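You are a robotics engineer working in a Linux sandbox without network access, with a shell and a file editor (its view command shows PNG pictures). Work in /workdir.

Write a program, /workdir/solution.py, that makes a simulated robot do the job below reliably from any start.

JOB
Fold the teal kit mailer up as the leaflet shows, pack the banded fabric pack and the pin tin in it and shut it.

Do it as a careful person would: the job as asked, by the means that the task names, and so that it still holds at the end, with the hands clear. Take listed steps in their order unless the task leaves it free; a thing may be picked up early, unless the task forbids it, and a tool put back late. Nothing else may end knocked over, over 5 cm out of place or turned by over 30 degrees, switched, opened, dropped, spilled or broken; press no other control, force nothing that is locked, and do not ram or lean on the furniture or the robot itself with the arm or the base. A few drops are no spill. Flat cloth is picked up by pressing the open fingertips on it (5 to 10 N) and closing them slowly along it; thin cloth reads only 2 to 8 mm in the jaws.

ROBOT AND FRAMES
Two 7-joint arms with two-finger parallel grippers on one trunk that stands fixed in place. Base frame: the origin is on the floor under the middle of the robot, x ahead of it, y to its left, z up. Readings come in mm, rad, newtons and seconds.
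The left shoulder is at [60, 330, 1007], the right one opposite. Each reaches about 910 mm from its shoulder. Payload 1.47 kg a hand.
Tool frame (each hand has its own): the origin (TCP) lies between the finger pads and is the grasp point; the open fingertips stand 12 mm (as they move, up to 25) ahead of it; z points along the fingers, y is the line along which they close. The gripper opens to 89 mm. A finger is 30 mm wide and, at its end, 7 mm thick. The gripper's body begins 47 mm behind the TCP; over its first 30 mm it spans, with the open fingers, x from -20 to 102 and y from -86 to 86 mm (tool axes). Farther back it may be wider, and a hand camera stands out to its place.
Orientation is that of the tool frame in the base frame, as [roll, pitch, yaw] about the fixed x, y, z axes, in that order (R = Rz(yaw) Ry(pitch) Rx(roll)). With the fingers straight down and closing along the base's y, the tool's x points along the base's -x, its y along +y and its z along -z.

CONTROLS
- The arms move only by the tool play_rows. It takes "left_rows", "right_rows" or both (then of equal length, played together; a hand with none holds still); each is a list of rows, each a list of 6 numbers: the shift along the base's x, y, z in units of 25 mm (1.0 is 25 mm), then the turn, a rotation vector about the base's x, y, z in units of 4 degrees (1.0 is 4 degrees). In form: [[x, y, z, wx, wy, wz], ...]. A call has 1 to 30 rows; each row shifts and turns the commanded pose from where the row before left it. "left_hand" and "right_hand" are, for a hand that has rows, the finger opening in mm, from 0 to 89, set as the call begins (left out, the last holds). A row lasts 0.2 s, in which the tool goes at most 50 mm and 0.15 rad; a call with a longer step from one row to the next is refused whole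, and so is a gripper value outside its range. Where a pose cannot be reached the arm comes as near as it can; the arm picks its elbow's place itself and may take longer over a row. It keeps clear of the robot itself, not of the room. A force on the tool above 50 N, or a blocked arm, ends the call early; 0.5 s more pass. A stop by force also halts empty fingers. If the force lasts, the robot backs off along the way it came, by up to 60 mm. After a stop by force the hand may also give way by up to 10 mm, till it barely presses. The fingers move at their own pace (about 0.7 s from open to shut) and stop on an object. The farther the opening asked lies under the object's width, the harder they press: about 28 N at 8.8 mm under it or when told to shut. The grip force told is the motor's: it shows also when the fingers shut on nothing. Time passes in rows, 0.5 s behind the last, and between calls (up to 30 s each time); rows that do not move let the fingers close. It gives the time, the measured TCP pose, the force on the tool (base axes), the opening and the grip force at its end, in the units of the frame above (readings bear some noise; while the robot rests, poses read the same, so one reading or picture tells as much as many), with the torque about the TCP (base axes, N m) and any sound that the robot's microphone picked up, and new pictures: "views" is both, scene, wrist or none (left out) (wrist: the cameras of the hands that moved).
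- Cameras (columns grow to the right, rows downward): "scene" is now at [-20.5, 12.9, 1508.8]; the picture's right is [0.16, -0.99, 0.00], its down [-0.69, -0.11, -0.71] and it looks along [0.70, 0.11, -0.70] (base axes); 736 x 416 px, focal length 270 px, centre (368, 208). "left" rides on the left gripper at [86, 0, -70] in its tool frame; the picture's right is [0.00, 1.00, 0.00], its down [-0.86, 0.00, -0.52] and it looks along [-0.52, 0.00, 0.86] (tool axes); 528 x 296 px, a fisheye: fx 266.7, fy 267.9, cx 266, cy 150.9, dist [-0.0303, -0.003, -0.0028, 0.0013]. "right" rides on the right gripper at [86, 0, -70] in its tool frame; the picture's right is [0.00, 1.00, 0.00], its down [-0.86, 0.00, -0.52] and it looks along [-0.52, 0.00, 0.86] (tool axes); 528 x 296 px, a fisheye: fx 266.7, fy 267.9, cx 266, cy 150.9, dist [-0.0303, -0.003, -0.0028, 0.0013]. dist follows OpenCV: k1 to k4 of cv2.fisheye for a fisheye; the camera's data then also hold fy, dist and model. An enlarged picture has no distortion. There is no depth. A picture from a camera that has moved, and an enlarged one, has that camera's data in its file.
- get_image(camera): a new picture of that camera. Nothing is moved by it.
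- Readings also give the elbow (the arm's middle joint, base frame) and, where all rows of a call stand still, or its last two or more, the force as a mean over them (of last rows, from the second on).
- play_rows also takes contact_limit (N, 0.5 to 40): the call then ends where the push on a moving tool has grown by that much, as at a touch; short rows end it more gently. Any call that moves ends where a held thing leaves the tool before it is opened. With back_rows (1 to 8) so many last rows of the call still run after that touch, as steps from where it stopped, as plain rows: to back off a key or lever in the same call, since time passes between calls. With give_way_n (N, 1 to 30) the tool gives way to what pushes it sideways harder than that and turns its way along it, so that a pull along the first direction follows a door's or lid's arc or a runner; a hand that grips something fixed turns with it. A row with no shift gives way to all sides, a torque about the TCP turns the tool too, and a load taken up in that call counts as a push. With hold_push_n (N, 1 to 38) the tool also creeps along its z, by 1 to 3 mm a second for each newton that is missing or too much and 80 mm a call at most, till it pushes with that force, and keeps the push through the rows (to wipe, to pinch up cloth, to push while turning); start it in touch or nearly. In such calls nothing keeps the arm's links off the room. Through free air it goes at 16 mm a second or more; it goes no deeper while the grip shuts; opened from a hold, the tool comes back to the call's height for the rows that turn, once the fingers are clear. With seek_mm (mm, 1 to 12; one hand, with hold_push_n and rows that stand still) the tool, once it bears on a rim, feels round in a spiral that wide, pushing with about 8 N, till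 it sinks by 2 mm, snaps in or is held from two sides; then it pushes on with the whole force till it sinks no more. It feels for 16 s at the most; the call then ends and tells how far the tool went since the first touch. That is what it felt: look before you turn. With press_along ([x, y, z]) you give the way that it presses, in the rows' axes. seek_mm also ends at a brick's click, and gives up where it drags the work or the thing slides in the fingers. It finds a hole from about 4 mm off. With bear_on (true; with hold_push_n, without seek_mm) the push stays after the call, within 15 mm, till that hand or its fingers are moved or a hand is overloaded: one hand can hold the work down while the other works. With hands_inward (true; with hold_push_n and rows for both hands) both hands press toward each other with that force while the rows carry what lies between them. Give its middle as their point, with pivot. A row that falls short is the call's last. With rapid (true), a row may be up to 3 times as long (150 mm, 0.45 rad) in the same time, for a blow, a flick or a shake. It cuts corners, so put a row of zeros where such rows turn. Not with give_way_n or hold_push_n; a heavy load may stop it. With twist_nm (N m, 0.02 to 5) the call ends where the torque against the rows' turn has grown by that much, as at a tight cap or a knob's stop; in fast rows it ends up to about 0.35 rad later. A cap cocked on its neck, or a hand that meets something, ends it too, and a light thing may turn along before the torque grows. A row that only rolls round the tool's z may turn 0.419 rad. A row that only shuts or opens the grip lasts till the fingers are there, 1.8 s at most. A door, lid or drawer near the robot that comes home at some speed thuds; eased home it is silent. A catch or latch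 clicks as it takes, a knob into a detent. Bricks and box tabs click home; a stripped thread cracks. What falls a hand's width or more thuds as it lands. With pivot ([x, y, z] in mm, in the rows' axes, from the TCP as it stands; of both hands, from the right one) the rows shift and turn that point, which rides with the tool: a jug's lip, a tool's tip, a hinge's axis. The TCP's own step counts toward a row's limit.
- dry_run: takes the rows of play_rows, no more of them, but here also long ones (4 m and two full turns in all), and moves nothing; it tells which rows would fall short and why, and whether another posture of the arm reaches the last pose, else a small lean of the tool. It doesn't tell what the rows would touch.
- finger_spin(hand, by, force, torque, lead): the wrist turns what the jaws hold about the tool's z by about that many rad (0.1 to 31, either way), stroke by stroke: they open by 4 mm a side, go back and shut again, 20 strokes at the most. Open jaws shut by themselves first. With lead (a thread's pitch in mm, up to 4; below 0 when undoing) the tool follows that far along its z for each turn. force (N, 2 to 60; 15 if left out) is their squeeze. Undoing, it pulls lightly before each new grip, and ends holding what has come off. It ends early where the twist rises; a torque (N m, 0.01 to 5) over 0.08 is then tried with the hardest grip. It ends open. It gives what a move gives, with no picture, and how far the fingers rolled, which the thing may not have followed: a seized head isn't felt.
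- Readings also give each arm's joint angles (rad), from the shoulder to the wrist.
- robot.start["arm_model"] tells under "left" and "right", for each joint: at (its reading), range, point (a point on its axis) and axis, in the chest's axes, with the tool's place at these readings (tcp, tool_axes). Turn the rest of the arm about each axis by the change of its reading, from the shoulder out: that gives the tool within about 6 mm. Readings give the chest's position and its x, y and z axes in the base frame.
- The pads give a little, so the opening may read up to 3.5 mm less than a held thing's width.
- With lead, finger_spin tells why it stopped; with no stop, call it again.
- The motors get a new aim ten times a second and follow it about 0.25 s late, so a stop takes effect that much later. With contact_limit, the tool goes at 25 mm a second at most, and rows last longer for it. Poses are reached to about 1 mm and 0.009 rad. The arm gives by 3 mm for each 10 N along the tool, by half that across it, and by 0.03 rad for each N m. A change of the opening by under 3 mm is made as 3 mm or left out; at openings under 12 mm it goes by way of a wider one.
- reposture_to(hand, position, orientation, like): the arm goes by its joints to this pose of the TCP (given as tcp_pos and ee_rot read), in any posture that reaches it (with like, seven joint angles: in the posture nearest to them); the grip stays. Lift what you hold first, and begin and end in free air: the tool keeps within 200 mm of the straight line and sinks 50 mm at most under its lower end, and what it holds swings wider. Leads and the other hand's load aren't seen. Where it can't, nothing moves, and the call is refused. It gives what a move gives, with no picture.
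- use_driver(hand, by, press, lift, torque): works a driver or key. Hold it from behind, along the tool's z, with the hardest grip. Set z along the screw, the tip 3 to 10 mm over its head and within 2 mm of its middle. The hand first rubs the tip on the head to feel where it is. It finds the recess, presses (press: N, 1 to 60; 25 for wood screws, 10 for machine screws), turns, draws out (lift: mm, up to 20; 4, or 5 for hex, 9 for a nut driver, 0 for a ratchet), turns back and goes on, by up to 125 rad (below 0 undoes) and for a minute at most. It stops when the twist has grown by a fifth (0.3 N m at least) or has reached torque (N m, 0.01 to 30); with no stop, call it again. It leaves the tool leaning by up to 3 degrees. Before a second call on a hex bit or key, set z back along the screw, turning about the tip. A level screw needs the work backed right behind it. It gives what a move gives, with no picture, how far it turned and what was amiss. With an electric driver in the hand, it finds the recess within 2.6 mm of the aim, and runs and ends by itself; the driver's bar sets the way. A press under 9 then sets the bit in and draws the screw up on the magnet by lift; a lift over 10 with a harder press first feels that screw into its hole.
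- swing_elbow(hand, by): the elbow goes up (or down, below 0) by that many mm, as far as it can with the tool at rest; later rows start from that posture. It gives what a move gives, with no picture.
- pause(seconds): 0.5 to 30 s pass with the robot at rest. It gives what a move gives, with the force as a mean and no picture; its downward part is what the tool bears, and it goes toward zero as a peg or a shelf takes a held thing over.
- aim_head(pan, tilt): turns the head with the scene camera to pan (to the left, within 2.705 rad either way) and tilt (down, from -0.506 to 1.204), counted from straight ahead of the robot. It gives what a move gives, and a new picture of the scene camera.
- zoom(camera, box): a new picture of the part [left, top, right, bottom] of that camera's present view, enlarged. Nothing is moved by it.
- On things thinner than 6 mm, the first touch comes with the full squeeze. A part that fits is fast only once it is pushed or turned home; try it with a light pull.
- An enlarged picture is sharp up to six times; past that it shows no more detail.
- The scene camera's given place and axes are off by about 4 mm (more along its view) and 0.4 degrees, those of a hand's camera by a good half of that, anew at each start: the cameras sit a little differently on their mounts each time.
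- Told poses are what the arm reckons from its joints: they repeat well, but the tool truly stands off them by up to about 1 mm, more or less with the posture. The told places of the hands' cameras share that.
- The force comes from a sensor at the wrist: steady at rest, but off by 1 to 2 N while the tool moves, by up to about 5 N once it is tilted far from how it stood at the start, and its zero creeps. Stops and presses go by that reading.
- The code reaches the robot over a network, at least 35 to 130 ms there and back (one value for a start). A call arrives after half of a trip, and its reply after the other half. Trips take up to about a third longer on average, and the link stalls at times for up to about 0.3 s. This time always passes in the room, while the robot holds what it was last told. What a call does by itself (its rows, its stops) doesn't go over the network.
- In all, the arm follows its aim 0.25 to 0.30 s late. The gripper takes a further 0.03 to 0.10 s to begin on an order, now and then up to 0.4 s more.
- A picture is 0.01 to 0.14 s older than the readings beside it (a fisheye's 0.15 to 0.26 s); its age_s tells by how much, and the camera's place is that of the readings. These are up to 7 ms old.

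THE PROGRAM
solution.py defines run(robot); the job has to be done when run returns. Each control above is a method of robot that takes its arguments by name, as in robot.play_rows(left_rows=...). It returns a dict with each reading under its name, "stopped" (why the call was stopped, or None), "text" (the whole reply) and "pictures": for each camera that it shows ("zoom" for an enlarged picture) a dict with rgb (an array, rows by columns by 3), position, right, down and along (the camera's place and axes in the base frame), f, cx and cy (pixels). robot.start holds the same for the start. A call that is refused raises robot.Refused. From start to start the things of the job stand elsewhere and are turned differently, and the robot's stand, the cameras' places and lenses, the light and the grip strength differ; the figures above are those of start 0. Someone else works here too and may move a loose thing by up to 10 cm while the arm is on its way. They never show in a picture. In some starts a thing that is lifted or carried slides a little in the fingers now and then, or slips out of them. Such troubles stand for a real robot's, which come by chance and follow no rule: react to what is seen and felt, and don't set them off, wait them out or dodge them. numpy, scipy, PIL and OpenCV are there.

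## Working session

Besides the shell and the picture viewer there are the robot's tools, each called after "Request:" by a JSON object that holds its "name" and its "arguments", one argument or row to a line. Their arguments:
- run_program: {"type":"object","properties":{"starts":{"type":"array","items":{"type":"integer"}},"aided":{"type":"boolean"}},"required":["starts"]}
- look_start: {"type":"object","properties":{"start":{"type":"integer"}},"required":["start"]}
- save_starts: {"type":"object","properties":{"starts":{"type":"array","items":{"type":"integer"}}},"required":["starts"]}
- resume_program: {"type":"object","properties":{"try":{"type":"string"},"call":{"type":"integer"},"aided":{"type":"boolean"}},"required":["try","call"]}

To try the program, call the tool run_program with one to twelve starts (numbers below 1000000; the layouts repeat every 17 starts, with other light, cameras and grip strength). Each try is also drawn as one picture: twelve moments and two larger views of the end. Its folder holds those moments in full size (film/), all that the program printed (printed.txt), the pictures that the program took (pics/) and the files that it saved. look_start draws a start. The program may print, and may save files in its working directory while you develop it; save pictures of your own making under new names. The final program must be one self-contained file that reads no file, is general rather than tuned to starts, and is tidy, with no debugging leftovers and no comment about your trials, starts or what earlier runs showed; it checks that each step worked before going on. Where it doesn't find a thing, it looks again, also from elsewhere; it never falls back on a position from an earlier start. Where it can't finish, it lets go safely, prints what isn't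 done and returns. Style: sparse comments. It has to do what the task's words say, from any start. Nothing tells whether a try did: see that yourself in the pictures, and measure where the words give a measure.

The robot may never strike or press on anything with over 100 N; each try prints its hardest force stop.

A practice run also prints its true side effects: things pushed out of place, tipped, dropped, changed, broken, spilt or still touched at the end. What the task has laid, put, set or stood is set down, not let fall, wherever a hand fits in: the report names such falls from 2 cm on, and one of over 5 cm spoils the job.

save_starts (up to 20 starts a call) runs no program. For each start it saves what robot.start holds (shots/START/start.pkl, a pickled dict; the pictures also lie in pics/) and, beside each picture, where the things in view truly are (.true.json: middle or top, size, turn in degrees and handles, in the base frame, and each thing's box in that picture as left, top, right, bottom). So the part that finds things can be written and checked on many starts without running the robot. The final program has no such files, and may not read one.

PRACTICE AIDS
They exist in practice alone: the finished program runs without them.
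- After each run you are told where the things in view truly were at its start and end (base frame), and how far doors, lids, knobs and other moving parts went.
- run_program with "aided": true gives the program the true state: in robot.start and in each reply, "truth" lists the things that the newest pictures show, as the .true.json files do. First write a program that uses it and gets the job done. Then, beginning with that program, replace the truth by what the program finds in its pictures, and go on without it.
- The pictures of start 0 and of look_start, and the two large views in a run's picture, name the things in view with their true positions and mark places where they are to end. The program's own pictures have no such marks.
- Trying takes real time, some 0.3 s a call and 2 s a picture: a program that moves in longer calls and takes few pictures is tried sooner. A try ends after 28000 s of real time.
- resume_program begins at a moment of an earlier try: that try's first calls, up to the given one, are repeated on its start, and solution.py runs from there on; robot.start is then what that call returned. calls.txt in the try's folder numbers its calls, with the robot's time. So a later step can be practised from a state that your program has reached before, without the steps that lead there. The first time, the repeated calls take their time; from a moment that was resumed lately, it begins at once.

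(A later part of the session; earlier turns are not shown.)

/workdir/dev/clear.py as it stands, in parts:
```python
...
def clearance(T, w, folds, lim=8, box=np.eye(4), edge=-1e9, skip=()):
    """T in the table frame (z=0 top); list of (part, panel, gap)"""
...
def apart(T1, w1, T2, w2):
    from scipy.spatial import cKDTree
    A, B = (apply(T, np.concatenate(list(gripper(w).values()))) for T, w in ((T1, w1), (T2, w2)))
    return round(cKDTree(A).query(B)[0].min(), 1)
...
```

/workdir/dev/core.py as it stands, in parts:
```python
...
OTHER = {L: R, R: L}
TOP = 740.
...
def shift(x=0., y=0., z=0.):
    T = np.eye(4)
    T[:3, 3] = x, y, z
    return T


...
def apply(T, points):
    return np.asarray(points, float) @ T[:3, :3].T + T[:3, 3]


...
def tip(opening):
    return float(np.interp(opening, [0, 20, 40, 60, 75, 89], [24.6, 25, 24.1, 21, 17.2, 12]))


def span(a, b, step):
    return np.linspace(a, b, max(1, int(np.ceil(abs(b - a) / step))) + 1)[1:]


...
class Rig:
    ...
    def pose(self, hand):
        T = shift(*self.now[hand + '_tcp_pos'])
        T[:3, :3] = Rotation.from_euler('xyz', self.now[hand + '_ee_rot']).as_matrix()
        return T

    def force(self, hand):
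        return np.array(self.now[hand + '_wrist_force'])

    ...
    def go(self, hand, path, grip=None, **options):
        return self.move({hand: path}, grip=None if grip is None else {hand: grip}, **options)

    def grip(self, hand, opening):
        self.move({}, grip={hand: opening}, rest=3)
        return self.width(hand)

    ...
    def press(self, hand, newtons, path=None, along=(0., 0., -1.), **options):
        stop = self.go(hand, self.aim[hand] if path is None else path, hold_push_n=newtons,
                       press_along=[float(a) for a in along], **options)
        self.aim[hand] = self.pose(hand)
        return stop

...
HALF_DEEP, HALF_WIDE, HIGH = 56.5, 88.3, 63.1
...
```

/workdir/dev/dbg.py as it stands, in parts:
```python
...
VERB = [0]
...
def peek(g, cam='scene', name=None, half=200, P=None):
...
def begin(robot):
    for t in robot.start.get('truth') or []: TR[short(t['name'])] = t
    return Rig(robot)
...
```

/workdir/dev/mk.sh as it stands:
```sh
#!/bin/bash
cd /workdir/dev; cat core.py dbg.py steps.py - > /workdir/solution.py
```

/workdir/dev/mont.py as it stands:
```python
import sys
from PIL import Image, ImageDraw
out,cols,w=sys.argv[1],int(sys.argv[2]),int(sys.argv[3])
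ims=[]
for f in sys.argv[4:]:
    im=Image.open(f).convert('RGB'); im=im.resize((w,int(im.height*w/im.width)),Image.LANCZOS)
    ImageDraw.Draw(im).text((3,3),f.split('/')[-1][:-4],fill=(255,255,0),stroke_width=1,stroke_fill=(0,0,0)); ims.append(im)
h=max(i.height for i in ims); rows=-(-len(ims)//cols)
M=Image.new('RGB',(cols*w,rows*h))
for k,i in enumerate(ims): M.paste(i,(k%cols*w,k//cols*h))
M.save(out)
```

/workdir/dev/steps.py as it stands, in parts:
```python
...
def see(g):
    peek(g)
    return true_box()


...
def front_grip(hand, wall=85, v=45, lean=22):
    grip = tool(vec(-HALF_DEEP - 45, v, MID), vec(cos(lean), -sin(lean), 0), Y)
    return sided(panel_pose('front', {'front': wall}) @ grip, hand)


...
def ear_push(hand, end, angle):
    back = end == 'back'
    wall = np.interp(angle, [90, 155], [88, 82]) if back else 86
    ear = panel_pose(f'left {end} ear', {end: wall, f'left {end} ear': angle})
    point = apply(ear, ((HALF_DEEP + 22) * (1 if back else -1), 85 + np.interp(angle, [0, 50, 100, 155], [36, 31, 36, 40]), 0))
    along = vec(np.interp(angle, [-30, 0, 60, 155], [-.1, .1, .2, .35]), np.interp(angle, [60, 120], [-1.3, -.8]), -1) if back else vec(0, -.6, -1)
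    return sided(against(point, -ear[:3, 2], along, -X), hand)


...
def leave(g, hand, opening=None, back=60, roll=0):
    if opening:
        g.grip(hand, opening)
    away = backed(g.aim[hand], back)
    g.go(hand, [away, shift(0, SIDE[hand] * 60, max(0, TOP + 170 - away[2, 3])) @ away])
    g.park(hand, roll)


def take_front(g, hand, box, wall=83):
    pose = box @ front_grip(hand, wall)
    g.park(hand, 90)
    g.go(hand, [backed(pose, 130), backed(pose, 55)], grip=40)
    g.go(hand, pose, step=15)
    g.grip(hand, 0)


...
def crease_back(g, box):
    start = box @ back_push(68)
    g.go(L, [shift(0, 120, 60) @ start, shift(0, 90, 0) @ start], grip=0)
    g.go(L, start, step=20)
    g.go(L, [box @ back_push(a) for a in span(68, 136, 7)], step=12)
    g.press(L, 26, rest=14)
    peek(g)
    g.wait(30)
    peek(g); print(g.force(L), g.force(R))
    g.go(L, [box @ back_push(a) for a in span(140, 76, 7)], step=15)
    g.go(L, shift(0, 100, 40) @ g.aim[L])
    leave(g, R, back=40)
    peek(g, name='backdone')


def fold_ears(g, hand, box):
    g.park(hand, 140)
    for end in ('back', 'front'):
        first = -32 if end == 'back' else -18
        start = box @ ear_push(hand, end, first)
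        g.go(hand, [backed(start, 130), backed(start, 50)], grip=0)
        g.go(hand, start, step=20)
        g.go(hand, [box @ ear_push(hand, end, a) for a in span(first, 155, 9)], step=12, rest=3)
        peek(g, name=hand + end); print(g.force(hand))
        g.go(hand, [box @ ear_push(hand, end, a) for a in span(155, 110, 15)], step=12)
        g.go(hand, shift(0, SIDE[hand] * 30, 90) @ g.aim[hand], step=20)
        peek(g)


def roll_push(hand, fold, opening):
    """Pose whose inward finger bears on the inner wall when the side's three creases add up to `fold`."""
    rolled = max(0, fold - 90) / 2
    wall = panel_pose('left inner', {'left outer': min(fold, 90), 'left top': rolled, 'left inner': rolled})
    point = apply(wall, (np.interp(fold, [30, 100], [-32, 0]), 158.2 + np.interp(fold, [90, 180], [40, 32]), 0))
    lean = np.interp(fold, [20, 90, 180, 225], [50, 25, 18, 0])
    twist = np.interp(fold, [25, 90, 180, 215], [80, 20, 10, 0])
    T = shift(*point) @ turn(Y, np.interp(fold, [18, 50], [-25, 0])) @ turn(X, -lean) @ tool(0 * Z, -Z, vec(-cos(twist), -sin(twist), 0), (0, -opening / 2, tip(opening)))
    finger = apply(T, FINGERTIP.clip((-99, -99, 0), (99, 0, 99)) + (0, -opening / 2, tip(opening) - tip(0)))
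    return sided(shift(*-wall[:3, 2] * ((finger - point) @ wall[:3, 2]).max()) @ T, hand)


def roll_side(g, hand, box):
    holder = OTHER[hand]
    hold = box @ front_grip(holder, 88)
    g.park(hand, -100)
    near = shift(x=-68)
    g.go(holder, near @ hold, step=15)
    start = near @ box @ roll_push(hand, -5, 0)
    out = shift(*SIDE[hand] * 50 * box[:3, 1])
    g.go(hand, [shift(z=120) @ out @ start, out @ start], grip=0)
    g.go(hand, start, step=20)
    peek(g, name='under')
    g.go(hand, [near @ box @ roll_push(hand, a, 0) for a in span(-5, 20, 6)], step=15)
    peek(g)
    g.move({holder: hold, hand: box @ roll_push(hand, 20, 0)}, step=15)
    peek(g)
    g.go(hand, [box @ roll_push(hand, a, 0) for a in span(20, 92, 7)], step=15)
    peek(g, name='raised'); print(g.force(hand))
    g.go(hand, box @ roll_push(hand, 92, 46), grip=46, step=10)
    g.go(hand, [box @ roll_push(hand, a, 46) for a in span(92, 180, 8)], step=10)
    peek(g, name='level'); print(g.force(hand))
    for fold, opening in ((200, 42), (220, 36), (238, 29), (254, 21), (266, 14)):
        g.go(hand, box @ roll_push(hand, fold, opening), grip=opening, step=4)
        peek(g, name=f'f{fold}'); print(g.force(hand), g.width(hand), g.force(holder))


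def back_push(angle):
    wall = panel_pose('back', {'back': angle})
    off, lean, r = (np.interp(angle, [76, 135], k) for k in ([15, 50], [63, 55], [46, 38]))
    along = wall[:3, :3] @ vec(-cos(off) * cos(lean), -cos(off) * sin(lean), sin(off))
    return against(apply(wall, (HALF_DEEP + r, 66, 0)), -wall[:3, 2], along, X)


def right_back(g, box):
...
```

Request:
{"name": "resume_program", "arguments": {
  "try": "runs/026_start4",
  "call": 119,
  "aided": true
}}

```text
start 4: the program ran to its end; ended at 635 s after 104 calls; force stops 0; side effects: kit box front is still touched; picture: runs/030_start4/film.png
truly, at the start (base frame, mm): teal kit mailer middle [630.0, -135.0, 741.0], turned 17.0 degrees; banded fabric pack middle [552.0, 222.0, 749.0], turned -69.0 degrees; teal kit mailer inside top [628.0, -132.0, 743.0], turned 17.0 degrees; pin tin middle [632.0, -372.0, 749.0], turned -121.0 degrees; teal kit mailer left lid wing middle [483.0, 3.0, 741.0], turned to 0.0 degrees (shut 90.0, open 0.0); teal kit mailer tuck flap middle [555.0, 111.0, 741.0], turned to -0.0 degrees (shut 90.0, open 0.0); teal kit mailer lid middle [579.0, 32.0, 741.0], turned to -0.0 degrees (shut 90.0, open 0.0); teal kit mailer left inner wall middle [448.0, -190.0, 741.0], turned to 0.0 degrees (shut 90.0, open 0.0); teal kit mailer left wall top middle [481.0, -180.0, 741.0], turned to 0.0 degrees (shut 90.0, open 0.0); teal kit mailer left outer wall middle [515.0, -170.0, 741.0], turned to -0.0 degrees (shut 90.0, open 0.0); teal kit mailer left back ear middle [499.0, -84.0, 741.0], turned to 0.0 degrees (shut 90.0, open 0.0); teal kit mailer left front ear middle [549.0, -250.0, 741.0], turned to -0.0 degrees (shut 90.0, open 0.0); teal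 kit mailer back wall middle [604.0, -51.0, 741.0], turned to -0.0 degrees (shut 90.0, open 0.0); teal kit mailer right lid wing middle [675.0, 61.0, 741.0], turned to 0.0 degrees (shut 90.0, open 0.0); teal kit mailer right back ear middle [710.0, -21.0, 741.0], turned to 0.0 degrees (shut 90.0, open 0.0); teal kit mailer front wall middle [655.0, -219.0, 741.0], turned to 0.0 degrees (shut 90.0, open 0.0)
truly, at the end (base frame, mm): teal kit mailer middle [472.0, -5.0, 742.0], turned -90.0 degrees; banded fabric pack middle [555.0, 280.0, 749.0], turned -21.0 degrees; teal kit mailer inside top [476.0, -5.0, 743.0], turned -90.0 degrees; pin tin middle [632.0, -372.0, 749.0], turned -121.0 degrees; teal kit mailer front wall middle [414.0, -5.0, 773.0], turned to 87.7 degrees (shut 90.0, open 0.0); teal kit mailer right front ear middle [439.0, -95.0, 773.0], turned to 79.3 degrees (shut 90.0, open 0.0); teal kit mailer left inner wall middle [472.0, 121.0, 822.0], turned to 48.6 degrees (shut 90.0, open 0.0); teal kit mailer right outer wall middle [471.0, -125.0, 742.0], turned to 0.3 degrees (shut 90.0, open 0.0); teal kit mailer left wall top middle [472.0, 129.0, 790.0], turned to 14.3 degrees (shut 90.0, open 0.0); teal kit mailer right back ear middle [525.0, -96.0, 780.0], turned to 76.7 degrees (shut 90.0, open 0.0); teal kit mailer left front ear middle [439.0, 82.0, 773.0], turned to 83.8 degrees (shut 90.0, open 0.0); teal kit mailer left back ear middle [527.0, 93.0, 778.0], turned to 58.6 degrees (shut 90.0, open 0.0); teal kit mailer left outer wall middle [472.0, 105.0, 764.0], turned to 45.2 degrees (shut 90.0, open 0.0); teal kit mailer left lid wing middle [594.0, 95.0, 840.0], turned to 1.1 degrees (shut 90.0, open 0.0); teal kit mailer right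 wall top middle [471.0, -160.0, 742.0], turned to 0.8 degrees (shut 90.0, open 0.0); teal kit mailer back wall middle [546.0, -5.0, 768.0], turned to 56.4 degrees (shut 90.0, open 0.0)
truly, parts that move: teal kit mailer left lid wing turns from 90 (shut) to 0 (open) degrees: 0 at the start, 0 to 1.5 on the way, 1.1 at the end; teal kit mailer tuck flap turns from 90 (shut) to 0 (open) degrees: -0 at the start, -0 to 0.2 on the way, 0.1 at the end; teal kit mailer lid turns from 90 (shut) to 0 (open) degrees: -0 at the start, -0.4 to 1.3 on the way, -0.1 at the end; teal kit mailer left inner wall turns from 90 (shut) to 0 (open) degrees: 0 at the start, 0 to 92.4 on the way, 48.6 at the end; teal kit mailer left wall top turns from 90 (shut) to 0 (open) degrees: 0 at the start, 0 to 21.6 on the way, 14.3 at the end; teal kit mailer left outer wall turns from 90 (shut) to 0 (open) degrees: -0 at the start, -0 to 90 on the way, 45.2 at the end; teal kit mailer left back ear turns from 90 (shut) to 0 (open) degrees: 0 at the start, -41.4 to 91.8 on the way, 58.6 at the end; teal kit mailer left front ear turns from 90 (shut) to 0 (open) degrees: -0 at the start, -0.5 to 152.9 on the way, 83.8 at the end

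     box [474.0, -13.0, 742.0] -93.0 tilt 0 bac=88 fro=85 lbear=71 lfear=81 rbear=77 rfear=79
     box [472.0, -6.0, 742.0] -90.0 tilt 0 bac=80 fro=85 lbear=36 lfear=81 rbear=77 rfear=79
CALL 72
    under box [405.0, -6.0, 742.0] -90.0 tilt 0 bac=78 fro=88 lbear=36 lfear=81 lout=2 rbear=77 rfear=79
     box [405.0, -5.0, 742.0] -90.0 tilt 0 bac=75 fro=87 lbear=36 lfear=81 linn=7 lout=14 ltop=8 rbear=77 rfear=79
     box [472.0, -5.0, 742.0] -90.0 tilt 0 bac=75 fro=88 lbear=36 lfear=81 linn=7 lout=13 ltop=8 rbear=77 rfear=79
    raised box [472.0, -6.0, 742.0] -90.0 tilt 1 bac=49 fro=88 lbear=83 lfear=88 linn=7 lout=80 ltop=8 rbear=77 rfear=79
[-0.5  0.9 -0.1]
    level box [472.0, -6.0, 742.0] -90.0 tilt 0 bac=51 fro=88 lbear=92 lfear=90 linn=65 lout=90 ltop=22 rbear=77 rfear=79
[-1.   0.5  4.8]
    f200 box [472.0, -5.0, 742.0] -90.0 tilt 0 bac=51 fro=88 lbear=88 lfear=89 linn=84 lout=88 ltop=14 rbear=77 rfear=79
[-1.6 -3.9 12.5] 45.2 [ 0.1 -0.6  0.6]
    f220 box [472.0, -5.0, 742.0] -90.0 tilt 0 bac=52 fro=88 lbear=89 lfear=89 linn=92 lout=89 ltop=8 rbear=77 rfear=79
[-6.2 -5.2 25. ] 43.2 [0.5 0.4 0.6]
    f238 box [472.0, -5.0, 742.0] -90.0 tilt 0 bac=52 fro=88 lbear=87 lfear=89 linn=80 lout=87 ltop=18 rbear=77 rfear=79
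[-0.1 -0.9  5.6] 36.0 [ 0.6 -0.1  0.5]
    f254 box [472.0, -5.0, 742.0] -90.0 tilt 0 bac=52 fro=88 lbear=86 lfear=89 linn=79 lout=84 ltop=19 rbear=77 rfear=79
[-0.1  1.4  9.7] 34.0 [ 0.3 -0.3  0.5]
    f266 box [472.0, -5.0, 742.0] -90.0 tilt 0 bac=52 fro=88 lbear=85 lfear=89 linn=80 lout=83 ltop=18 rbear=77 rfear=79
[-0.1 -0.1 11.3] 33.6 [ 0.4 -0.5  0.6]
    wr box [472.0, -5.0, 742.0] -90.0 tilt 0 bac=52 fro=88 lbear=85 lfear=89 linn=80 lout=83 ltop=18 rbear=77 rfear=79
CALL 97
#98 t627 l p[473.8  83.  802.8] F[-0.2  0.2 11.4] w33.6 [ 2.7 -0.5 -2.2  2.2 -0.6  0.8 -2.2]
    pinched box [472.0, -5.0, 742.0] -90.0 tilt 0 bac=53 fro=88 lbear=85 lfear=89 linn=82 lout=83 ltop=18 rbear=77 rfear=79
    wr2 box [472.0, -5.0, 742.0] -90.0 tilt 0 bac=53 fro=88 lbear=85 lfear=89 linn=82 lout=83 ltop=18 rbear=77 rfear=79
#101 t634 l p[473.8  82.4 804.5] F[-0.7  0.7  4.6] w44.4 [ 2.7 -0.5 -2.2  2.2 -0.6  0.8 -2.2]
    opened box [472.0, -6.0, 742.0] -90.0 tilt 0 bac=53 fro=88 lbear=89 lfear=89 linn=70 lout=88 ltop=21 rbear=77 rfear=79
#103 t635 l p[472.   85.6 897. ] F[-0.4 -0.5  0.2] w40.0 [ 2.5 -0.3 -1.9  2.1 -0.3  1.  -2.4]
    free box [472.0, -5.0, 742.0] -90.0 tilt 0 bac=56 fro=88 lbear=59 lfear=84 linn=49 lout=45 ltop=14 rbear=77 rfear=79
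```

```bash
cd /workdir; head -32 runs/030_start4/printed.txt | cut -c1-200; cd dev; python3 mont.py /tmp/m.png 3 520 ../runs/030_start4/{backdone,rightback,leftback,leftfront,under,raised}.png
```

```text
     box [467.0, -1.0, 741.0] -89.0 tilt 0 bac=79 fro=82
     box [465.0, -1.0, 741.0] -88.0 tilt 0 bac=144 lbear=-16 rbear=-16
     box [465.0, -1.0, 741.0] -88.0 tilt 0 bac=151 lbear=-41 rbear=-41
[ 3.3 -0.2 20.6] [ 0.8  0.6 17.7]
    backdone box [453.0, -2.0, 742.0] -85.0 tilt 0 bac=90 fro=82 lbear=-21
CALL 16
     box [453.0, -2.0, 742.0] -85.0 tilt 0 bac=90 fro=82 lbear=-21
    rightback box [472.0, 3.0, 743.0] -90.0 tilt 1 bac=76 fro=84 rbear=146
[-0.5 -0.6  1.1]
     box [471.0, 2.0, 743.0] -90.0 tilt 1 bac=76 fro=84 rbear=77
    rightfront box [471.0, 2.0, 743.0] -90.0 tilt 1 bac=77 fro=84 rbear=77 rfear=152
[ 1.2 -1.3  0.7]
     box [471.0, 2.0, 743.0] -90.0 tilt 1 bac=77 fro=84 lbear=-20 rbear=77 rfear=80
CALL 39
     box [472.0, 2.0, 742.0] -90.0 tilt 0 lbear=-20 rbear=77 rfear=80
        back~ left wing 78
    leftback box [472.0, 0.0, 742.0] -90.0 tilt 0 bac=60 fro=85 lbear=-11 rbear=77 rfear=80
[-0.4 -0.2  0.6]
     box [472.0, 0.0, 742.0] -90.0 tilt 0 bac=61 fro=85 lbear=-11 rbear=77 rfear=80
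    leftfront box [472.0, 0.0, 742.0] -90.0 tilt 0 bac=63 fro=85 lbear=-12 lfear=153 rbear=77 rfear=79
[0.4 0.2 0.5]
     box [472.0, 0.0, 742.0] -90.0 tilt 0 bac=64 fro=85 lbear=-12 lfear=81 rbear=77 rfear=79
CALL 65
     box [474.0, -13.0, 742.0] -93.0 tilt 0 bac=88 fro=85 lbear=71 lfear=81 rbear=77 rfear=79
     box [472.0, -6.0, 742.0] -90.0 tilt 0 bac=80 fro=85 lbear=36 lfear=81 rbear=77 rfear=79
CALL 72
    under box [405.0, -6.0, 742.0] -90.0 tilt 0 bac=78 fro=88 lbear=36 lfear=81 lout=2 rbear=77 rfear=79
     box [405.0, -5.0, 742.0] -90.0 tilt 0 bac=75 fro=87 lbear=36 lfear=81 linn=7 lout=14 ltop=8 rbear=77 rfear=79
     box [472.0, -5.0, 742.0] -90.0 tilt 0 bac=75 fro=88 lbear=36 lfear=81 linn=7 lout=13 ltop=8 rbear=77 rfear=79
    raised box [472.0, -6.0, 742.0] -90.0 tilt 1 bac=49 fro=88 lbear=83 lfear=88 linn=7 lout=80 ltop=8 rbear=77 rfear=79
[-0.5  0.9 -0.1]
    level box [472.0, -6.0, 742.0] -90.0 tilt 0 bac=51 fro=88 lbear=92 lfear=90 linn=65 lout=90 ltop=22 rbear=77 rfear=79
```

View /tmp/m.png

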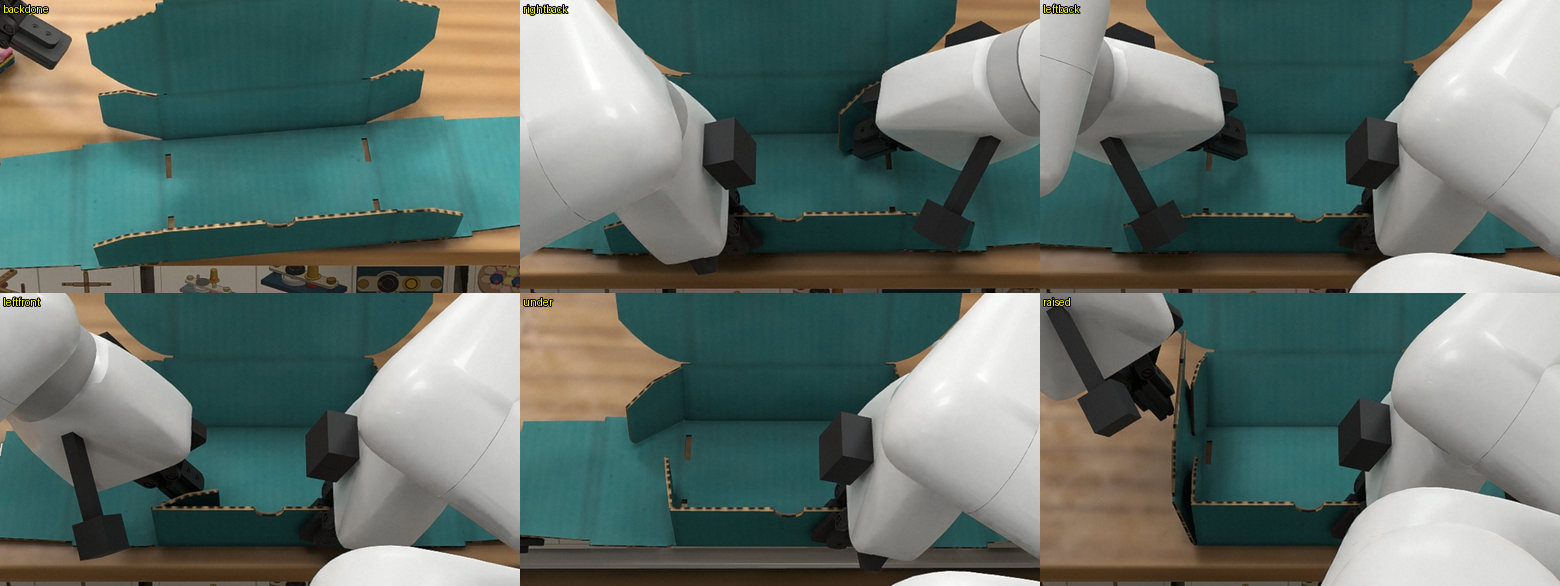

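```bash
cd /workdir/dev; sed -n '120,136p' ../runs/030_start4/calls.txt | tr '\n' ';'; python3 - <<'EOF'
s=open('steps.py').read()
s=s.replace("""    g.go(L, [box @ back_push(a) for a in span(140, 76, 7)], step=15)
""","""    crease_back2(g, box)


def crease_back2(g, box):
    print('aim', g.aim[L][:3, 3], g.pose(L)[:3, 3])
    g.go(L, shift(8, 0, 24) @ g.aim[L], step=8)
    print('aim', g.aim[L][:3, 3], g.pose(L)[:3, 3], g.force(L), g.force(R)); peek(g)
    g.aim[L] = g.pose(L)
    g.go(L, [box @ back_push(a) for a in span(125, 68, 7)], step=15)
    peek(g); print(g.force(R))
""")
s=s.replace("wall = np.interp(angle, [90, 155], [88, 82]) if back else 86","wall = np.interp(angle, [-35, 20, 90, 155], [72, 88, 88, 76]) if back else 86")
s=s.replace("first = -32 if","first = -35 if")
s=s.replace("((HALF_DEEP + 22) * (1 if back else -1)","((HALF_DEEP + (np.interp(angle, [-30, 40], [28, 18]) if back else 22)) * (1 if back else -1)")
open('steps.py','w').write(s)
EOF
```

```text
120 434.0 s play_rows;121 436.2 s play_rows;122 439.3 s reposture_to;123 439.4 s get_image;124 442.4 s play_rows;125 444.0 s play_rows;126 446.6 s play_rows;127 450.1 s play_rows;128 450.2 s zoom;129 480.8 s pause;130 480.8 s zoom;131 483.6 s play_rows;132 484.8 s play_rows;133 486.2 s play_rows;134 488.5 s reposture_to;135 488.6 s zoom;136 488.8 s zoom;
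```

```bash
cd /workdir/dev; ./mk.sh <<'EOF'
def run(robot):
    g=begin(robot); home=shift(472,0,TOP)
    crease_back2(g,see(g))
    print('CALL',g.n)
    for h in (R,L):
        box=see(g)
        take_front(g,OTHER[h],box); g.go(OTHER[h],home@front_grip(OTHER[h]),step=10)
        fold_ears(g,h,home)
        leave(g,h)
        print('CALL',g.n)
        if h==R: leave(g,OTHER[h],40)
    right_back(g,home)
    print('CALL',g.n)
EOF
```

```text
(no output)
```

Request:
{"name": "resume_program", "arguments": {
  "try": "runs/030_start4",
  "call": 129,
  "aided": true
}}

```text
start 4: the program ran to its end; ended at 593 s after 65 calls; force stops 0; side effects: kit box front is still touched; picture: runs/031_start4/film.png
truly, at the start (base frame, mm): teal kit mailer middle [630.0, -135.0, 741.0], turned 17.0 degrees; banded fabric pack middle [552.0, 222.0, 749.0], turned -69.0 degrees; teal kit mailer inside top [628.0, -132.0, 743.0], turned 17.0 degrees; pin tin middle [632.0, -372.0, 749.0], turned -121.0 degrees; teal kit mailer left lid wing middle [483.0, 3.0, 741.0], turned to 0.0 degrees (shut 90.0, open 0.0); teal kit mailer tuck flap middle [555.0, 111.0, 741.0], turned to -0.0 degrees (shut 90.0, open 0.0); teal kit mailer lid middle [579.0, 32.0, 741.0], turned to -0.0 degrees (shut 90.0, open 0.0); teal kit mailer left inner wall middle [448.0, -190.0, 741.0], turned to 0.0 degrees (shut 90.0, open 0.0); teal kit mailer left wall top middle [481.0, -180.0, 741.0], turned to 0.0 degrees (shut 90.0, open 0.0); teal kit mailer left outer wall middle [515.0, -170.0, 741.0], turned to -0.0 degrees (shut 90.0, open 0.0); teal kit mailer left back ear middle [499.0, -84.0, 741.0], turned to 0.0 degrees (shut 90.0, open 0.0); teal kit mailer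 left front ear middle [549.0, -250.0, 741.0], turned to -0.0 degrees (shut 90.0, open 0.0); teal kit mailer back wall middle [604.0, -51.0, 741.0], turned to -0.0 degrees (shut 90.0, open 0.0); teal kit mailer right lid wing middle [675.0, 61.0, 741.0], turned to 0.0 degrees (shut 90.0, open 0.0); teal kit mailer right back ear middle [710.0, -21.0, 741.0], turned to 0.0 degrees (shut 90.0, open 0.0); teal kit mailer front wall middle [655.0, -219.0, 741.0], turned to 0.0 degrees (shut 90.0, open 0.0)
truly, at the end (base frame, mm): teal kit mailer middle [472.0, -1.0, 742.0], turned -90.0 degrees; banded fabric pack middle [557.0, 284.0, 749.0], turned -24.0 degrees; teal kit mailer inside top [476.0, -1.0, 743.0], turned -90.0 degrees; pin tin middle [632.0, -372.0, 749.0], turned -121.0 degrees; teal kit mailer front wall middle [413.0, -1.0, 773.0], turned to 84.7 degrees (shut 90.0, open 0.0); teal kit mailer right front ear middle [437.0, -89.0, 774.0], turned to 81.8 degrees (shut 90.0, open 0.0); teal kit mailer right back ear middle [504.0, -90.0, 772.0], turned to 80.5 degrees (shut 90.0, open 0.0); teal kit mailer right outer wall middle [472.0, -121.0, 742.0], turned to 0.1 degrees (shut 90.0, open 0.0); teal kit mailer left lid wing middle [529.0, 100.0, 860.0], turned to 1.2 degrees (shut 90.0, open 0.0); teal kit mailer back wall middle [529.0, -1.0, 773.0], turned to 89.3 degrees (shut 90.0, open 0.0); teal kit mailer right wall top middle [472.0, -155.0, 742.0], turned to 0.5 degrees (shut 90.0, open 0.0); teal kit mailer left front ear middle [437.0, 88.0, 774.0], turned to 81.0 degrees (shut 90.0, open 0.0); teal kit mailer lid middle [530.0, -1.0, 859.0], turned to 0.4 degrees (shut 90.0, open 0.0); teal kit mailer right lid wing middle [529.0, -101.0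, 860.0], turned to 0.8 degrees (shut 90.0, open 0.0); teal kit mailer left back ear middle [504.0, 88.0, 772.0], turned to 80.8 degrees (shut 90.0, open 0.0); teal kit mailer right inner wall middle [472.0, -190.0, 742.0], turned to 0.3 degrees (shut 90.0, open 0.0)
truly, parts that move: teal kit mailer left lid wing turns from 90 (shut) to 0 (open) degrees: 0 at the start, 0 to 1.5 on the way, 1.2 at the end; teal kit mailer tuck flap turns from 90 (shut) to 0 (open) degrees: -0 at the start, -0 to 0.2 on the way, 0.1 at the end; teal kit mailer lid turns from 90 (shut) to 0 (open) degrees: -0 at the start, -0 to 1.3 on the way, 0.4 at the end; teal kit mailer left inner wall turns from 90 (shut) to 0 (open) degrees: 0 at the start, 0 to 0 on the way, -0 at the end; teal kit mailer left wall top turns from 90 (shut) to 0 (open) degrees: 0 at the start, 0 to 0 on the way, -0 at the end; teal kit mailer left outer wall turns from 90 (shut) to 0 (open) degrees: -0 at the start, -0 to 0.2 on the way, 0.2 at the end; teal kit mailer left back ear turns from 90 (shut) to 0 (open) degrees: 0 at the start, -41.4 to 152.5 on the way, 80.8 at the end; teal kit mailer left front ear turns from 90 (shut) to 0 (open) degrees: -0 at the start, -0.5 to 153.7 on the way, 81 at the end
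     box [465.0, -1.0, 741.0] -88.0 tilt 0 bac=151 lbear=-41 rbear=-41
aim [516.4  78.3 772.4] [516.4  78.3 772.4]
aim [524.4  78.3 796.4] [517.7  78.7 784.4] [ 1.3 -0.1  1. ] [ 0.2  0.6 18.3]
     box [463.0, -1.0, 741.0] -87.0 tilt 0 bac=132 lbear=-21 rbear=-21
     box [463.0, -1.0, 741.0] -87.0 tilt 0 bac=90 lbear=-21 rbear=-21
[-0.1  0.4 18.5]
    backdone box [463.0, -1.0, 741.0] -87.0 tilt 0 bac=90 fro=82 lbear=-21
CALL 9
     box [463.0, -1.0, 741.0] -87.0 tilt 0 bac=90 fro=82 lbear=-21
    rightback box [473.0, 1.0, 742.0] -90.0 tilt 0 bac=76 fro=85 rbear=152
[-0.3 -0.8  0.9]
     box [472.0, 1.0, 742.0] -90.0 tilt 0 bac=76 fro=85 rbear=81
    rightfront box [472.0, 0.0, 742.0] -90.0 tilt 0 bac=77 fro=85 rbear=81 rfear=154
[ 0.9 -1.1  0.4]
     box [472.0, 1.0, 742.0] -90.0 tilt 0 bac=77 fro=85 lbear=-21 rbear=81 rfear=82
CALL 32
     box [472.0, 1.0, 741.0] -90.0 tilt 0 lbear=-21 rbear=81 rfear=82
        back~ left wing 78
    leftback box [473.0, -1.0, 742.0] -90.0 tilt 0 bac=77 fro=85 lbear=152 rbear=81 rfear=82
[-0.8  0.1  1. ]
     box [472.0, -1.0, 742.0] -90.0 tilt 0 bac=76 fro=85 lbear=81 rbear=81 rfear=82
    leftfront box [472.0, 0.0, 742.0] -90.0 tilt 0 bac=77 fro=85 lbear=81 lfear=154 rbear=81 rfear=82
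[ 0.6 -0.4  0.4]
     box [472.0, -1.0, 742.0] -90.0 tilt 0 bac=77 fro=85 lbear=81 lfear=81 rbear=81 rfear=82
CALL 58
     box [472.0, 0.0, 742.0] -90.0 tilt 0 bac=92 fro=85 lbear=81 lfear=81 rbear=80 rfear=82
     box [472.0, -1.0, 742.0] -90.0 tilt 0 bac=89 fro=85 lbear=81 lfear=81 rbear=80 rfear=82
CALL 65
```

```bash
cd /workdir/dev
./mk.sh <<'EOF'
def run(robot):
    g=begin(robot); home=shift(472,0,TOP)
    peek(g)
    roll_side(g,L,home)
    peek(g,'left','wr')
    print('CALL',g.n)
    VERB[0]=2
    g.go(L,home@roll_push(L,270,10),grip=0,rest=4)
    peek(g,name='pinched'); peek(g,'left','wr2')
    g.grip(L,40)
    peek(g,name='opened')
    g.go(L,shift(z=100)@g.aim[L])
    peek(g,name='free')
EOF
```

```text
(no output)
```

Request:
{"name": "resume_program", "arguments": {
  "try": "runs/031_start4",
  "call": 194,
  "aided": true
}}

```text
start 4: the program ran to its end; ended at 624 s after 33 calls; force stops 0; side effects: kit box front is still touched; picture: runs/032_start4/film.png
truly, at the start (base frame, mm): teal kit mailer middle [630.0, -135.0, 741.0], turned 17.0 degrees; banded fabric pack middle [552.0, 222.0, 749.0], turned -69.0 degrees; teal kit mailer inside top [628.0, -132.0, 743.0], turned 17.0 degrees; pin tin middle [632.0, -372.0, 749.0], turned -121.0 degrees; teal kit mailer left lid wing middle [483.0, 3.0, 741.0], turned to 0.0 degrees (shut 90.0, open 0.0); teal kit mailer tuck flap middle [555.0, 111.0, 741.0], turned to -0.0 degrees (shut 90.0, open 0.0); teal kit mailer lid middle [579.0, 32.0, 741.0], turned to -0.0 degrees (shut 90.0, open 0.0); teal kit mailer left inner wall middle [448.0, -190.0, 741.0], turned to 0.0 degrees (shut 90.0, open 0.0); teal kit mailer left wall top middle [481.0, -180.0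, 741.0], turned to 0.0 degrees (shut 90.0, open 0.0); teal kit mailer left outer wall middle [515.0, -170.0, 741.0], turned to -0.0 degrees (shut 90.0, open 0.0); teal kit mailer left back ear middle [499.0, -84.0, 741.0], turned to 0.0 degrees (shut 90.0, open 0.0); teal kit mailer left front ear middle [549.0, -250.0, 741.0], turned to -0.0 degrees (shut 90.0, open 0.0); teal kit mailer back wall middle [604.0, -51.0, 741.0], turned to -0.0 degrees (shut 90.0, open 0.0); teal kit mailer right lid wing middle [675.0, 61.0, 741.0], turned to 0.0 degrees (shut 90.0, open 0.0); teal kit mailer right back ear middle [710.0, -21.0, 741.0], turned to 0.0 degrees (shut 90.0, open 0.0); teal kit mailer front wall middle [655.0, -219.0, 741.0], turned to 0.0 degrees (shut 90.0, open 0.0)
truly, at the end (base frame, mm): teal kit mailer middle [472.0, -1.0, 742.0], turned -90.0 degrees; banded fabric pack middle [557.0, 284.0, 749.0], turned -24.0 degrees; teal kit mailer inside top [476.0, -1.0, 743.0], turned -90.0 degrees; pin tin middle [632.0, -372.0, 749.0], turned -121.0 degrees; teal kit mailer front wall middle [414.0, -1.0, 773.0], turned to 88.1 degrees (shut 90.0, open 0.0); teal kit mailer right front ear middle [439.0, -89.0, 772.0], turned to 81.7 degrees (shut 90.0, open 0.0); teal kit mailer left lid wing middle [538.0, 99.0, 859.0], turned to 1.1 degrees (shut 90.0, open 0.0); teal kit mailer left inner wall middle [472.0, 102.0, 815.0], turned to 38.0 degrees (shut 90.0, open 0.0); teal kit mailer right back ear middle [506.0, -90.0, 774.0], turned to 80.5 degrees (shut 90.0, open 0.0); teal kit mailer right outer wall middle [472.0, -121.0, 742.0], turned to 0.5 degrees (shut 90.0, open 0.0); teal kit mailer left wall top middle [472.0, 127.0, 793.0], turned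 to 54.0 degrees (shut 90.0, open 0.0); teal kit mailer lid middle [538.0, -1.0, 859.0], turned to 0.2 degrees (shut 90.0, open 0.0); teal kit mailer tuck flap middle [545.0, -1.0, 941.0], turned to 0.1 degrees (shut 90.0, open 0.0); teal kit mailer back wall middle [531.0, -1.0, 773.0], turned to 85.0 degrees (shut 90.0, open 0.0); teal kit mailer left back ear middle [507.0, 87.0, 774.0], turned to 82.3 degrees (shut 90.0, open 0.0); teal kit mailer left front ear middle [440.0, 86.0, 772.0], turned to 84.9 degrees (shut 90.0, open 0.0)
truly, parts that move: teal kit mailer left lid wing turns from 90 (shut) to 0 (open) degrees: 0 at the start, 0 to 1.3 on the way, 1.1 at the end; teal kit mailer tuck flap turns from 90 (shut) to 0 (open) degrees: -0 at the start, -0 to 0.1 on the way, 0.1 at the end; teal kit mailer lid turns from 90 (shut) to 0 (open) degrees: -0 at the start, -0 to 0.8 on the way, 0.2 at the end; teal kit mailer left inner wall turns from 90 (shut) to 0 (open) degrees: 0 at the start, 0 to 69.4 on the way, 38 at the end; teal kit mailer left wall top turns from 90 (shut) to 0 (open) degrees: 0 at the start, 0 to 95.2 on the way, 54 at the end; teal kit mailer left outer wall turns from 90 (shut) to 0 (open) degrees: -0 at the start, -0 to 89.3 on the way, 88.1 at the end; teal kit mailer left back ear turns from 90 (shut) to 0 (open) degrees: 0 at the start, -41.4 to 152.5 on the way, 82.3 at the end; teal kit mailer left front ear turns from 90 (shut) to 0 (open) degrees: -0 at the start, -0.5 to 153.7 on the way, 84.9 at the end
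     box [472.0, -1.0, 742.0] -90.0 tilt 0 bac=89 fro=85 lbear=81 lfear=81 rbear=80 rfear=82
    under box [404.0, -2.0, 742.0] -90.0 tilt 0 bac=85 fro=88 lfear=81 lout=2 rbear=80 rfear=82
     box [404.0, -1.0, 742.0] -90.0 tilt 0 bac=85 fro=88 lbear=81 lfear=81 linn=6 lout=14 ltop=7 rbear=80 rfear=82
     box [472.0, 0.0, 742.0] -90.0 tilt 0 bac=85 fro=88 lbear=81 lfear=81 linn=7 lout=14 ltop=8 rbear=80 rfear=82
    raised box [472.0, -1.0, 742.0] -90.0 tilt 0 bac=83 fro=88 lbear=88 lfear=89 linn=5 lout=85 ltop=6 rbear=80 rfear=82
[-0.4  0.2  0. ]
    level box [472.0, -1.0, 741.0] -90.0 tilt 0 bac=83 fro=88 lbear=89 lfear=89 linn=12 lout=89 ltop=72 rbear=80 rfear=82
[ 0.1 -0.5  2.6]
    f200 box [472.0, -1.0, 741.0] -90.0 tilt 0 bac=83 fro=88 lbear=90 lfear=90 linn=17 lout=89 ltop=86 rbear=80 rfear=82
[-0.7  0.4  3.3] 42.0 [-0.3 -1.4  1.1]
    f220 box [472.0, -1.0, 741.0] -90.0 tilt 0 bac=84 fro=88 lbear=89 lfear=89 linn=33 lout=89 ltop=90 rbear=80 rfear=82
[-1.  -0.8  3.3] 36.0 [-0.2 -0.6  1.3]
    f238 box [472.0, 0.0, 741.0] -90.0 tilt 0 bac=84 fro=88 lbear=89 lfear=89 linn=50 lout=89 ltop=92 rbear=80 rfear=82
[ 0.  -1.9  2.7] 29.6 [0.4 0.8 0.4]
    f254 box [472.0, -1.0, 741.0] -90.0 tilt 0 bac=85 fro=88 lbear=89 linn=65 lout=89 ltop=95 rbear=80 rfear=82
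[-0.4 -2.6  2.8] 21.2 [ 0.1 -0.2  0.8]
    f266 box [472.0, 0.0, 741.0] -90.0 tilt 0 bac=85 fro=88 lbear=89 linn=67 lout=89 ltop=95 rbear=80 rfear=82
[-0.7 -4.7  4.5] 18.8 [0.5 1.3 0.5]
    wr box [472.0, 0.0, 741.0] -90.0 tilt 0 bac=85 fro=88 lbear=89 lfear=89 linn=67 lout=89 ltop=95 rbear=80 rfear=82
CALL 26
#27 t621 l p[471.9  81.8 800.3] F[-1.7 -3.7  6.4] w18.4 [ 2.7 -0.5 -2.2  2.2 -0.6  0.8 -2.2]
    pinched box [472.0, 0.0, 741.0] -90.0 tilt 0 bac=85 fro=88 lbear=89 lfear=89 linn=69 lout=89 ltop=93 rbear=80 rfear=82
    wr2 box [472.0, 0.0, 741.0] -90.0 tilt 0 bac=85 fro=88 lbear=89 lfear=89 linn=69 lout=89 ltop=93 rbear=80 rfear=82
#30 t623 l p[471.9  81.6 800.7] F[-0.5 -1.2  1.1] w40.0 [ 2.7 -0.5 -2.2  2.2 -0.6  0.8 -2.2]
    opened box [472.0, -1.0, 742.0] -90.0 tilt 0 bac=85 fro=88 lbear=89 lfear=89 linn=59 lout=88 ltop=87 rbear=80 rfear=82
#32 t624 l p[472.5  84.9 897.1] F[0.1 0.1 0. ] w39.6 [ 2.5 -0.3 -1.9  2.1 -0.3  0.9 -2.4]
    free box [472.0, -1.0, 742.0] -90.0 tilt 0 bac=85 fro=88 lbear=82 lfear=85 linn=38 ltop=54 rbear=80 rfear=82
```

```bash
cd /workdir/dev; python3 - <<'EOF'
s=open('steps.py').read()
s=s.replace("158.2 + np.interp(fold, [90, 180], [40, 32])","158.2 + np.interp(fold, [90, 180, 245], [40, 40, 53])")
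s=s.replace("""roll_push(hand, 92, 46), grip=46""","""roll_push(hand, 92, 54), grip=54""").replace("roll_push(hand, a, 46)","roll_push(hand, a, 54)")
s=s.replace("((200, 42), (220, 36), (238, 29), (254, 21), (266, 14))","((205, 52), (225, 47), (240, 39), (250, 30))")
open('steps.py','w').write(s)
EOF
cat > /tmp/a.py <<'EOF'
from clear import *
exec(open('steps.py').read())
F0={'front':89,'back':86,'left front ear':90,'left back ear':90,'right front ear':82,'right back ear':80}
for f,w in [(150,54),(180,54),(205,52),(225,47),(240,39),(250,30),(270,10)]:
    T=roll_push(L,f,w); r=max(0,f-90)/2
    F={**F0,'left outer':min(max(f,0),90),'left top':r,'left inner':r}
    print(f,w,T[:3,3],apply(T,(0,w/2,tip(w))),clearance(T,w,F,5),'| holder',apart(T,w,front_grip(R,89),3))
EOF
PYTHONPATH=$PYTHONPATH:. python3 /tmp/a.py
./mk.sh <<'EOF'
def run(robot):
    g=begin(robot); home=shift(472,0,TOP)
    peek(g)
    roll_side(g,L,home)
    peek(g,'left','wr')
    print('CALL',g.n)
    VERB[0]=2
    g.go(L,home@roll_push(L,270,10),grip=0,rest=4,step=3); print(g.now['left_gripper_force'])
    peek(g,name='pinched'); peek(g,'left','wr2')
    print('CALL',g.n)
    g.grip(L,40)
    peek(g,name='opened')
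    g.go(L,shift(z=100)@g.aim[L])
    peek(g,name='free')
EOF
```

```text
150 54 [ -6.2  83.9 104.4] [-12.5 100.9  74.7] pad/left inner:-0.0 | holder 61.4
180 54 [-4.7 75.6 84.4] [-9.4 94.1 55.3] pad/left outer:1.8 pad/left top:4.3 pad/left inner:0.0 | holder 46.0
205 52 [-1.3 69.8 69.4] [-2.6 92.4 43.7] pad/left outer:1.9 pad/left top:4.8 pad/left inner:0.0 | holder 35.2
225 47 [ 0.  69.8 56.6] [ 0.  93.3 33.6] pad/left outer:3.5 pad/left top:3.5 pad/left inner:0.0 | holder 39.4
240 39 [ 0.  73.9 46.2] [ 0.  93.4 22.1] pad/left outer:3.6 pad/left top:4.2 pad/left inner:0.0 | holder 44.1
250 30 [ 0.  77.1 41. ] [ 0.  92.1 16.5] pad/left outer:2.3 pad/left inner:0.0 | holder 47.2
270 10 [ 0.  85.  36.4] [ 0.  90.  11.6] pad/left front ear:3.5 pad/left back ear:3.5 pad/left outer:0.2 pad/left inner:0.0 finger/left outer:3.2 finger/left top:3.0 finger/left inner:3.0 | holder 55.2
```

Request:
{"name": "resume_program", "arguments": {
  "try": "runs/031_start4",
  "call": 194,
  "aided": true
}}

```text
start 4: the program ran to its end; ended at 626 s after 31 calls; force stops 0; side effects: kit box front is still touched; picture: runs/033_start4/film.png
truly, at the start (base frame, mm): teal kit mailer middle [630.0, -135.0, 741.0], turned 17.0 degrees; banded fabric pack middle [552.0, 222.0, 749.0], turned -69.0 degrees; teal kit mailer inside top [628.0, -132.0, 743.0], turned 17.0 degrees; pin tin middle [632.0, -372.0, 749.0], turned -121.0 degrees; teal kit mailer left lid wing middle [483.0, 3.0, 741.0], turned to 0.0 degrees (shut 90.0, open 0.0); teal kit mailer tuck flap middle [555.0, 111.0, 741.0], turned to -0.0 degrees (shut 90.0, open 0.0); teal kit mailer lid middle [579.0, 32.0, 741.0], turned to -0.0 degrees (shut 90.0, open 0.0); teal kit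 mailer left inner wall middle [448.0, -190.0, 741.0], turned to 0.0 degrees (shut 90.0, open 0.0); teal kit mailer left wall top middle [481.0, -180.0, 741.0], turned to 0.0 degrees (shut 90.0, open 0.0); teal kit mailer left outer wall middle [515.0, -170.0, 741.0], turned to -0.0 degrees (shut 90.0, open 0.0); teal kit mailer left back ear middle [499.0, -84.0, 741.0], turned to 0.0 degrees (shut 90.0, open 0.0); teal kit mailer left front ear middle [549.0, -250.0, 741.0], turned to -0.0 degrees (shut 90.0, open 0.0); teal kit mailer back wall middle [604.0, -51.0, 741.0], turned to -0.0 degrees (shut 90.0, open 0.0); teal kit mailer right lid wing middle [675.0, 61.0, 741.0], turned to 0.0 degrees (shut 90.0, open 0.0); teal kit mailer right back ear middle [710.0, -21.0, 741.0], turned to 0.0 degrees (shut 90.0, open 0.0); teal kit mailer front wall middle [655.0, -219.0, 741.0], turned to 0.0 degrees (shut 90.0, open 0.0)
truly, at the end (base frame, mm): teal kit mailer middle [472.0, -1.0, 742.0], turned -90.0 degrees; banded fabric pack middle [557.0, 284.0, 749.0], turned -24.0 degrees; teal kit mailer inside top [476.0, -1.0, 743.0], turned -90.0 degrees; pin tin middle [632.0, -372.0, 749.0], turned -121.0 degrees; teal kit mailer front wall middle [414.0, -1.0, 773.0], turned to 88.1 degrees (shut 90.0, open 0.0); teal kit mailer right front ear middle [439.0, -89.0, 772.0], turned to 81.7 degrees (shut 90.0, open 0.0); teal kit mailer left lid wing middle [539.0, 99.0, 859.0], turned to 1.1 degrees (shut 90.0, open 0.0); teal kit mailer left wall top middle [472.0, 84.0, 805.0], turned to 75.8 degrees (shut 90.0, open 0.0); teal kit mailer left inner wall middle [472.0, 81.0, 775.0], turned to 103.3 degrees (shut 90.0, open 0.0); teal kit mailer left outer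 wall middle [472.0, 88.0, 773.0], turned to 89.7 degrees (shut 90.0, open 0.0); teal kit mailer right back ear middle [506.0, -90.0, 774.0], turned to 80.5 degrees (shut 90.0, open 0.0); teal kit mailer right outer wall middle [471.0, -121.0, 742.0], turned to 0.6 degrees (shut 90.0, open 0.0); teal kit mailer left back ear middle [506.0, 84.0, 774.0], turned to 89.5 degrees (shut 90.0, open 0.0); teal kit mailer left front ear middle [440.0, 84.0, 772.0], turned to 89.5 degrees (shut 90.0, open 0.0); teal kit mailer lid middle [539.0, -1.0, 859.0], turned to 0.2 degrees (shut 90.0, open 0.0); teal kit mailer back wall middle [531.0, -1.0, 773.0], turned to 84.8 degrees (shut 90.0, open 0.0)
truly, parts that move: teal kit mailer left lid wing turns from 90 (shut) to 0 (open) degrees: 0 at the start, 0 to 1.2 on the way, 1.1 at the end; teal kit mailer tuck flap turns from 90 (shut) to 0 (open) degrees: -0 at the start, -0 to -0 on the way, -0 at the end; teal kit mailer lid turns from 90 (shut) to 0 (open) degrees: -0 at the start, -0 to 0.4 on the way, 0.2 at the end; teal kit mailer left inner wall turns from 90 (shut) to 0 (open) degrees: 0 at the start, 0 to 106.9 on the way, 103.3 at the end; teal kit mailer left wall top turns from 90 (shut) to 0 (open) degrees: 0 at the start, 0 to 92.9 on the way, 75.8 at the end; teal kit mailer left outer wall turns from 90 (shut) to 0 (open) degrees: -0 at the start, -0 to 90.3 on the way, 89.7 at the end; teal kit mailer left back ear turns from 90 (shut) to 0 (open) degrees: 0 at the start, 0 to 89.9 on the way, 89.5 at the end; teal kit mailer left front ear turns from 90 (shut) to 0 (open) degrees: -0 at the start, -0 to 89.9 on the way, 89.5 at the end
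     box [472.0, -1.0, 742.0] -90.0 tilt 0 bac=89 fro=85 lbear=81 lfear=81 rbear=80 rfear=82
    under box [404.0, -2.0, 742.0] -90.0 tilt 0 bac=85 fro=88 lfear=81 lout=2 rbear=80 rfear=82
     box [404.0, -1.0, 742.0] -90.0 tilt 0 bac=85 fro=88 lbear=81 lfear=81 linn=7 lout=14 ltop=8 rbear=80 rfear=82
     box [472.0, 0.0, 742.0] -90.0 tilt 0 bac=84 fro=88 lbear=81 lfear=81 linn=7 lout=14 ltop=8 rbear=80 rfear=82
    raised box [472.0, -1.0, 742.0] -90.0 tilt 0 bac=83 fro=88 lbear=88 lfear=89 linn=5 lout=85 ltop=6 rbear=80 rfear=82
[-0.5  0.6  0.3]
    level box [472.0, -1.0, 741.0] -90.0 tilt 0 bac=83 fro=88 lbear=90 lfear=90 linn=12 lout=90 ltop=71 rbear=80 rfear=82
[ 0.2 -0.3  2.1]
    f205 box [472.0, -1.0, 741.0] -90.0 tilt 0 bac=83 fro=88 lbear=90 lfear=90 linn=26 lout=90 ltop=85 rbear=80 rfear=82
[-0.3  0.2  2.7] 51.2 [ 0.  -1.2  1.6]
    f225 box [472.0, 0.0, 741.0] -90.0 tilt 0 bac=84 fro=88 lbear=90 lfear=90 linn=42 lout=90 ltop=90 rbear=80 rfear=82
[-1.1 -1.2  2.1] 45.2 [-0.3 -0.2  1.8]
    f240 box [472.0, 0.0, 741.0] -90.0 tilt 0 bac=84 fro=88 lbear=90 lfear=90 linn=56 lout=90 ltop=92 rbear=80 rfear=82
[ 0.4 -1.3  2.1] 39.6 [-0.1 -0.2  1.9]
    f250 box [472.0, 0.0, 741.0] -90.0 tilt 0 bac=85 fro=88 lbear=90 lfear=90 linn=65 lout=90 ltop=93 rbear=80 rfear=82
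[-0.5 -1.7  0.5] 30.0 [-0.4  0.1  2.1]
    wr box [472.0, 0.0, 741.0] -90.0 tilt 0 bac=85 fro=88 lbear=89 lfear=90 linn=65 lout=90 ltop=93 rbear=80 rfear=82
CALL 24
#25 t621 l p[473.5  83.7 781.1] F[-2.   0.4 11.3] w9.2 [ 2.8 -0.6 -2.2  2.2 -0.7  0.8 -2.1]
21.7
    pinched box [472.0, -1.0, 741.0] -90.0 tilt 0 bac=85 fro=88 lbear=90 lfear=90 linn=107 lout=90 ltop=73 rbear=80 rfear=82
    wr2 box [472.0, -1.0, 741.0] -90.0 tilt 0 bac=85 fro=88 lbear=90 lfear=90 linn=107 lout=90 ltop=73 rbear=80 rfear=82
CALL 27
#28 t624 l p[473.2  84.7 781.4] F[-0.3 -0.2  0.4] w40.4 [ 2.8 -0.6 -2.2  2.2 -0.7  0.7 -2.1]
    opened box [472.0, -1.0, 742.0] -90.0 tilt 0 bac=85 fro=88 lbear=90 lfear=90 linn=104 lout=90 ltop=75 rbear=80 rfear=82
#30 t626 l p[472.6  84.4 876.5] F[-0.2 -0.5 -0.1] w40.4 [ 2.5 -0.4 -1.9  2.1 -0.4  0.9 -2.3]
    free box [472.0, -1.0, 742.0] -90.0 tilt 0 bac=85 fro=88 lbear=90 lfear=90 linn=103 lout=90 ltop=76 rbear=80 rfear=82
```

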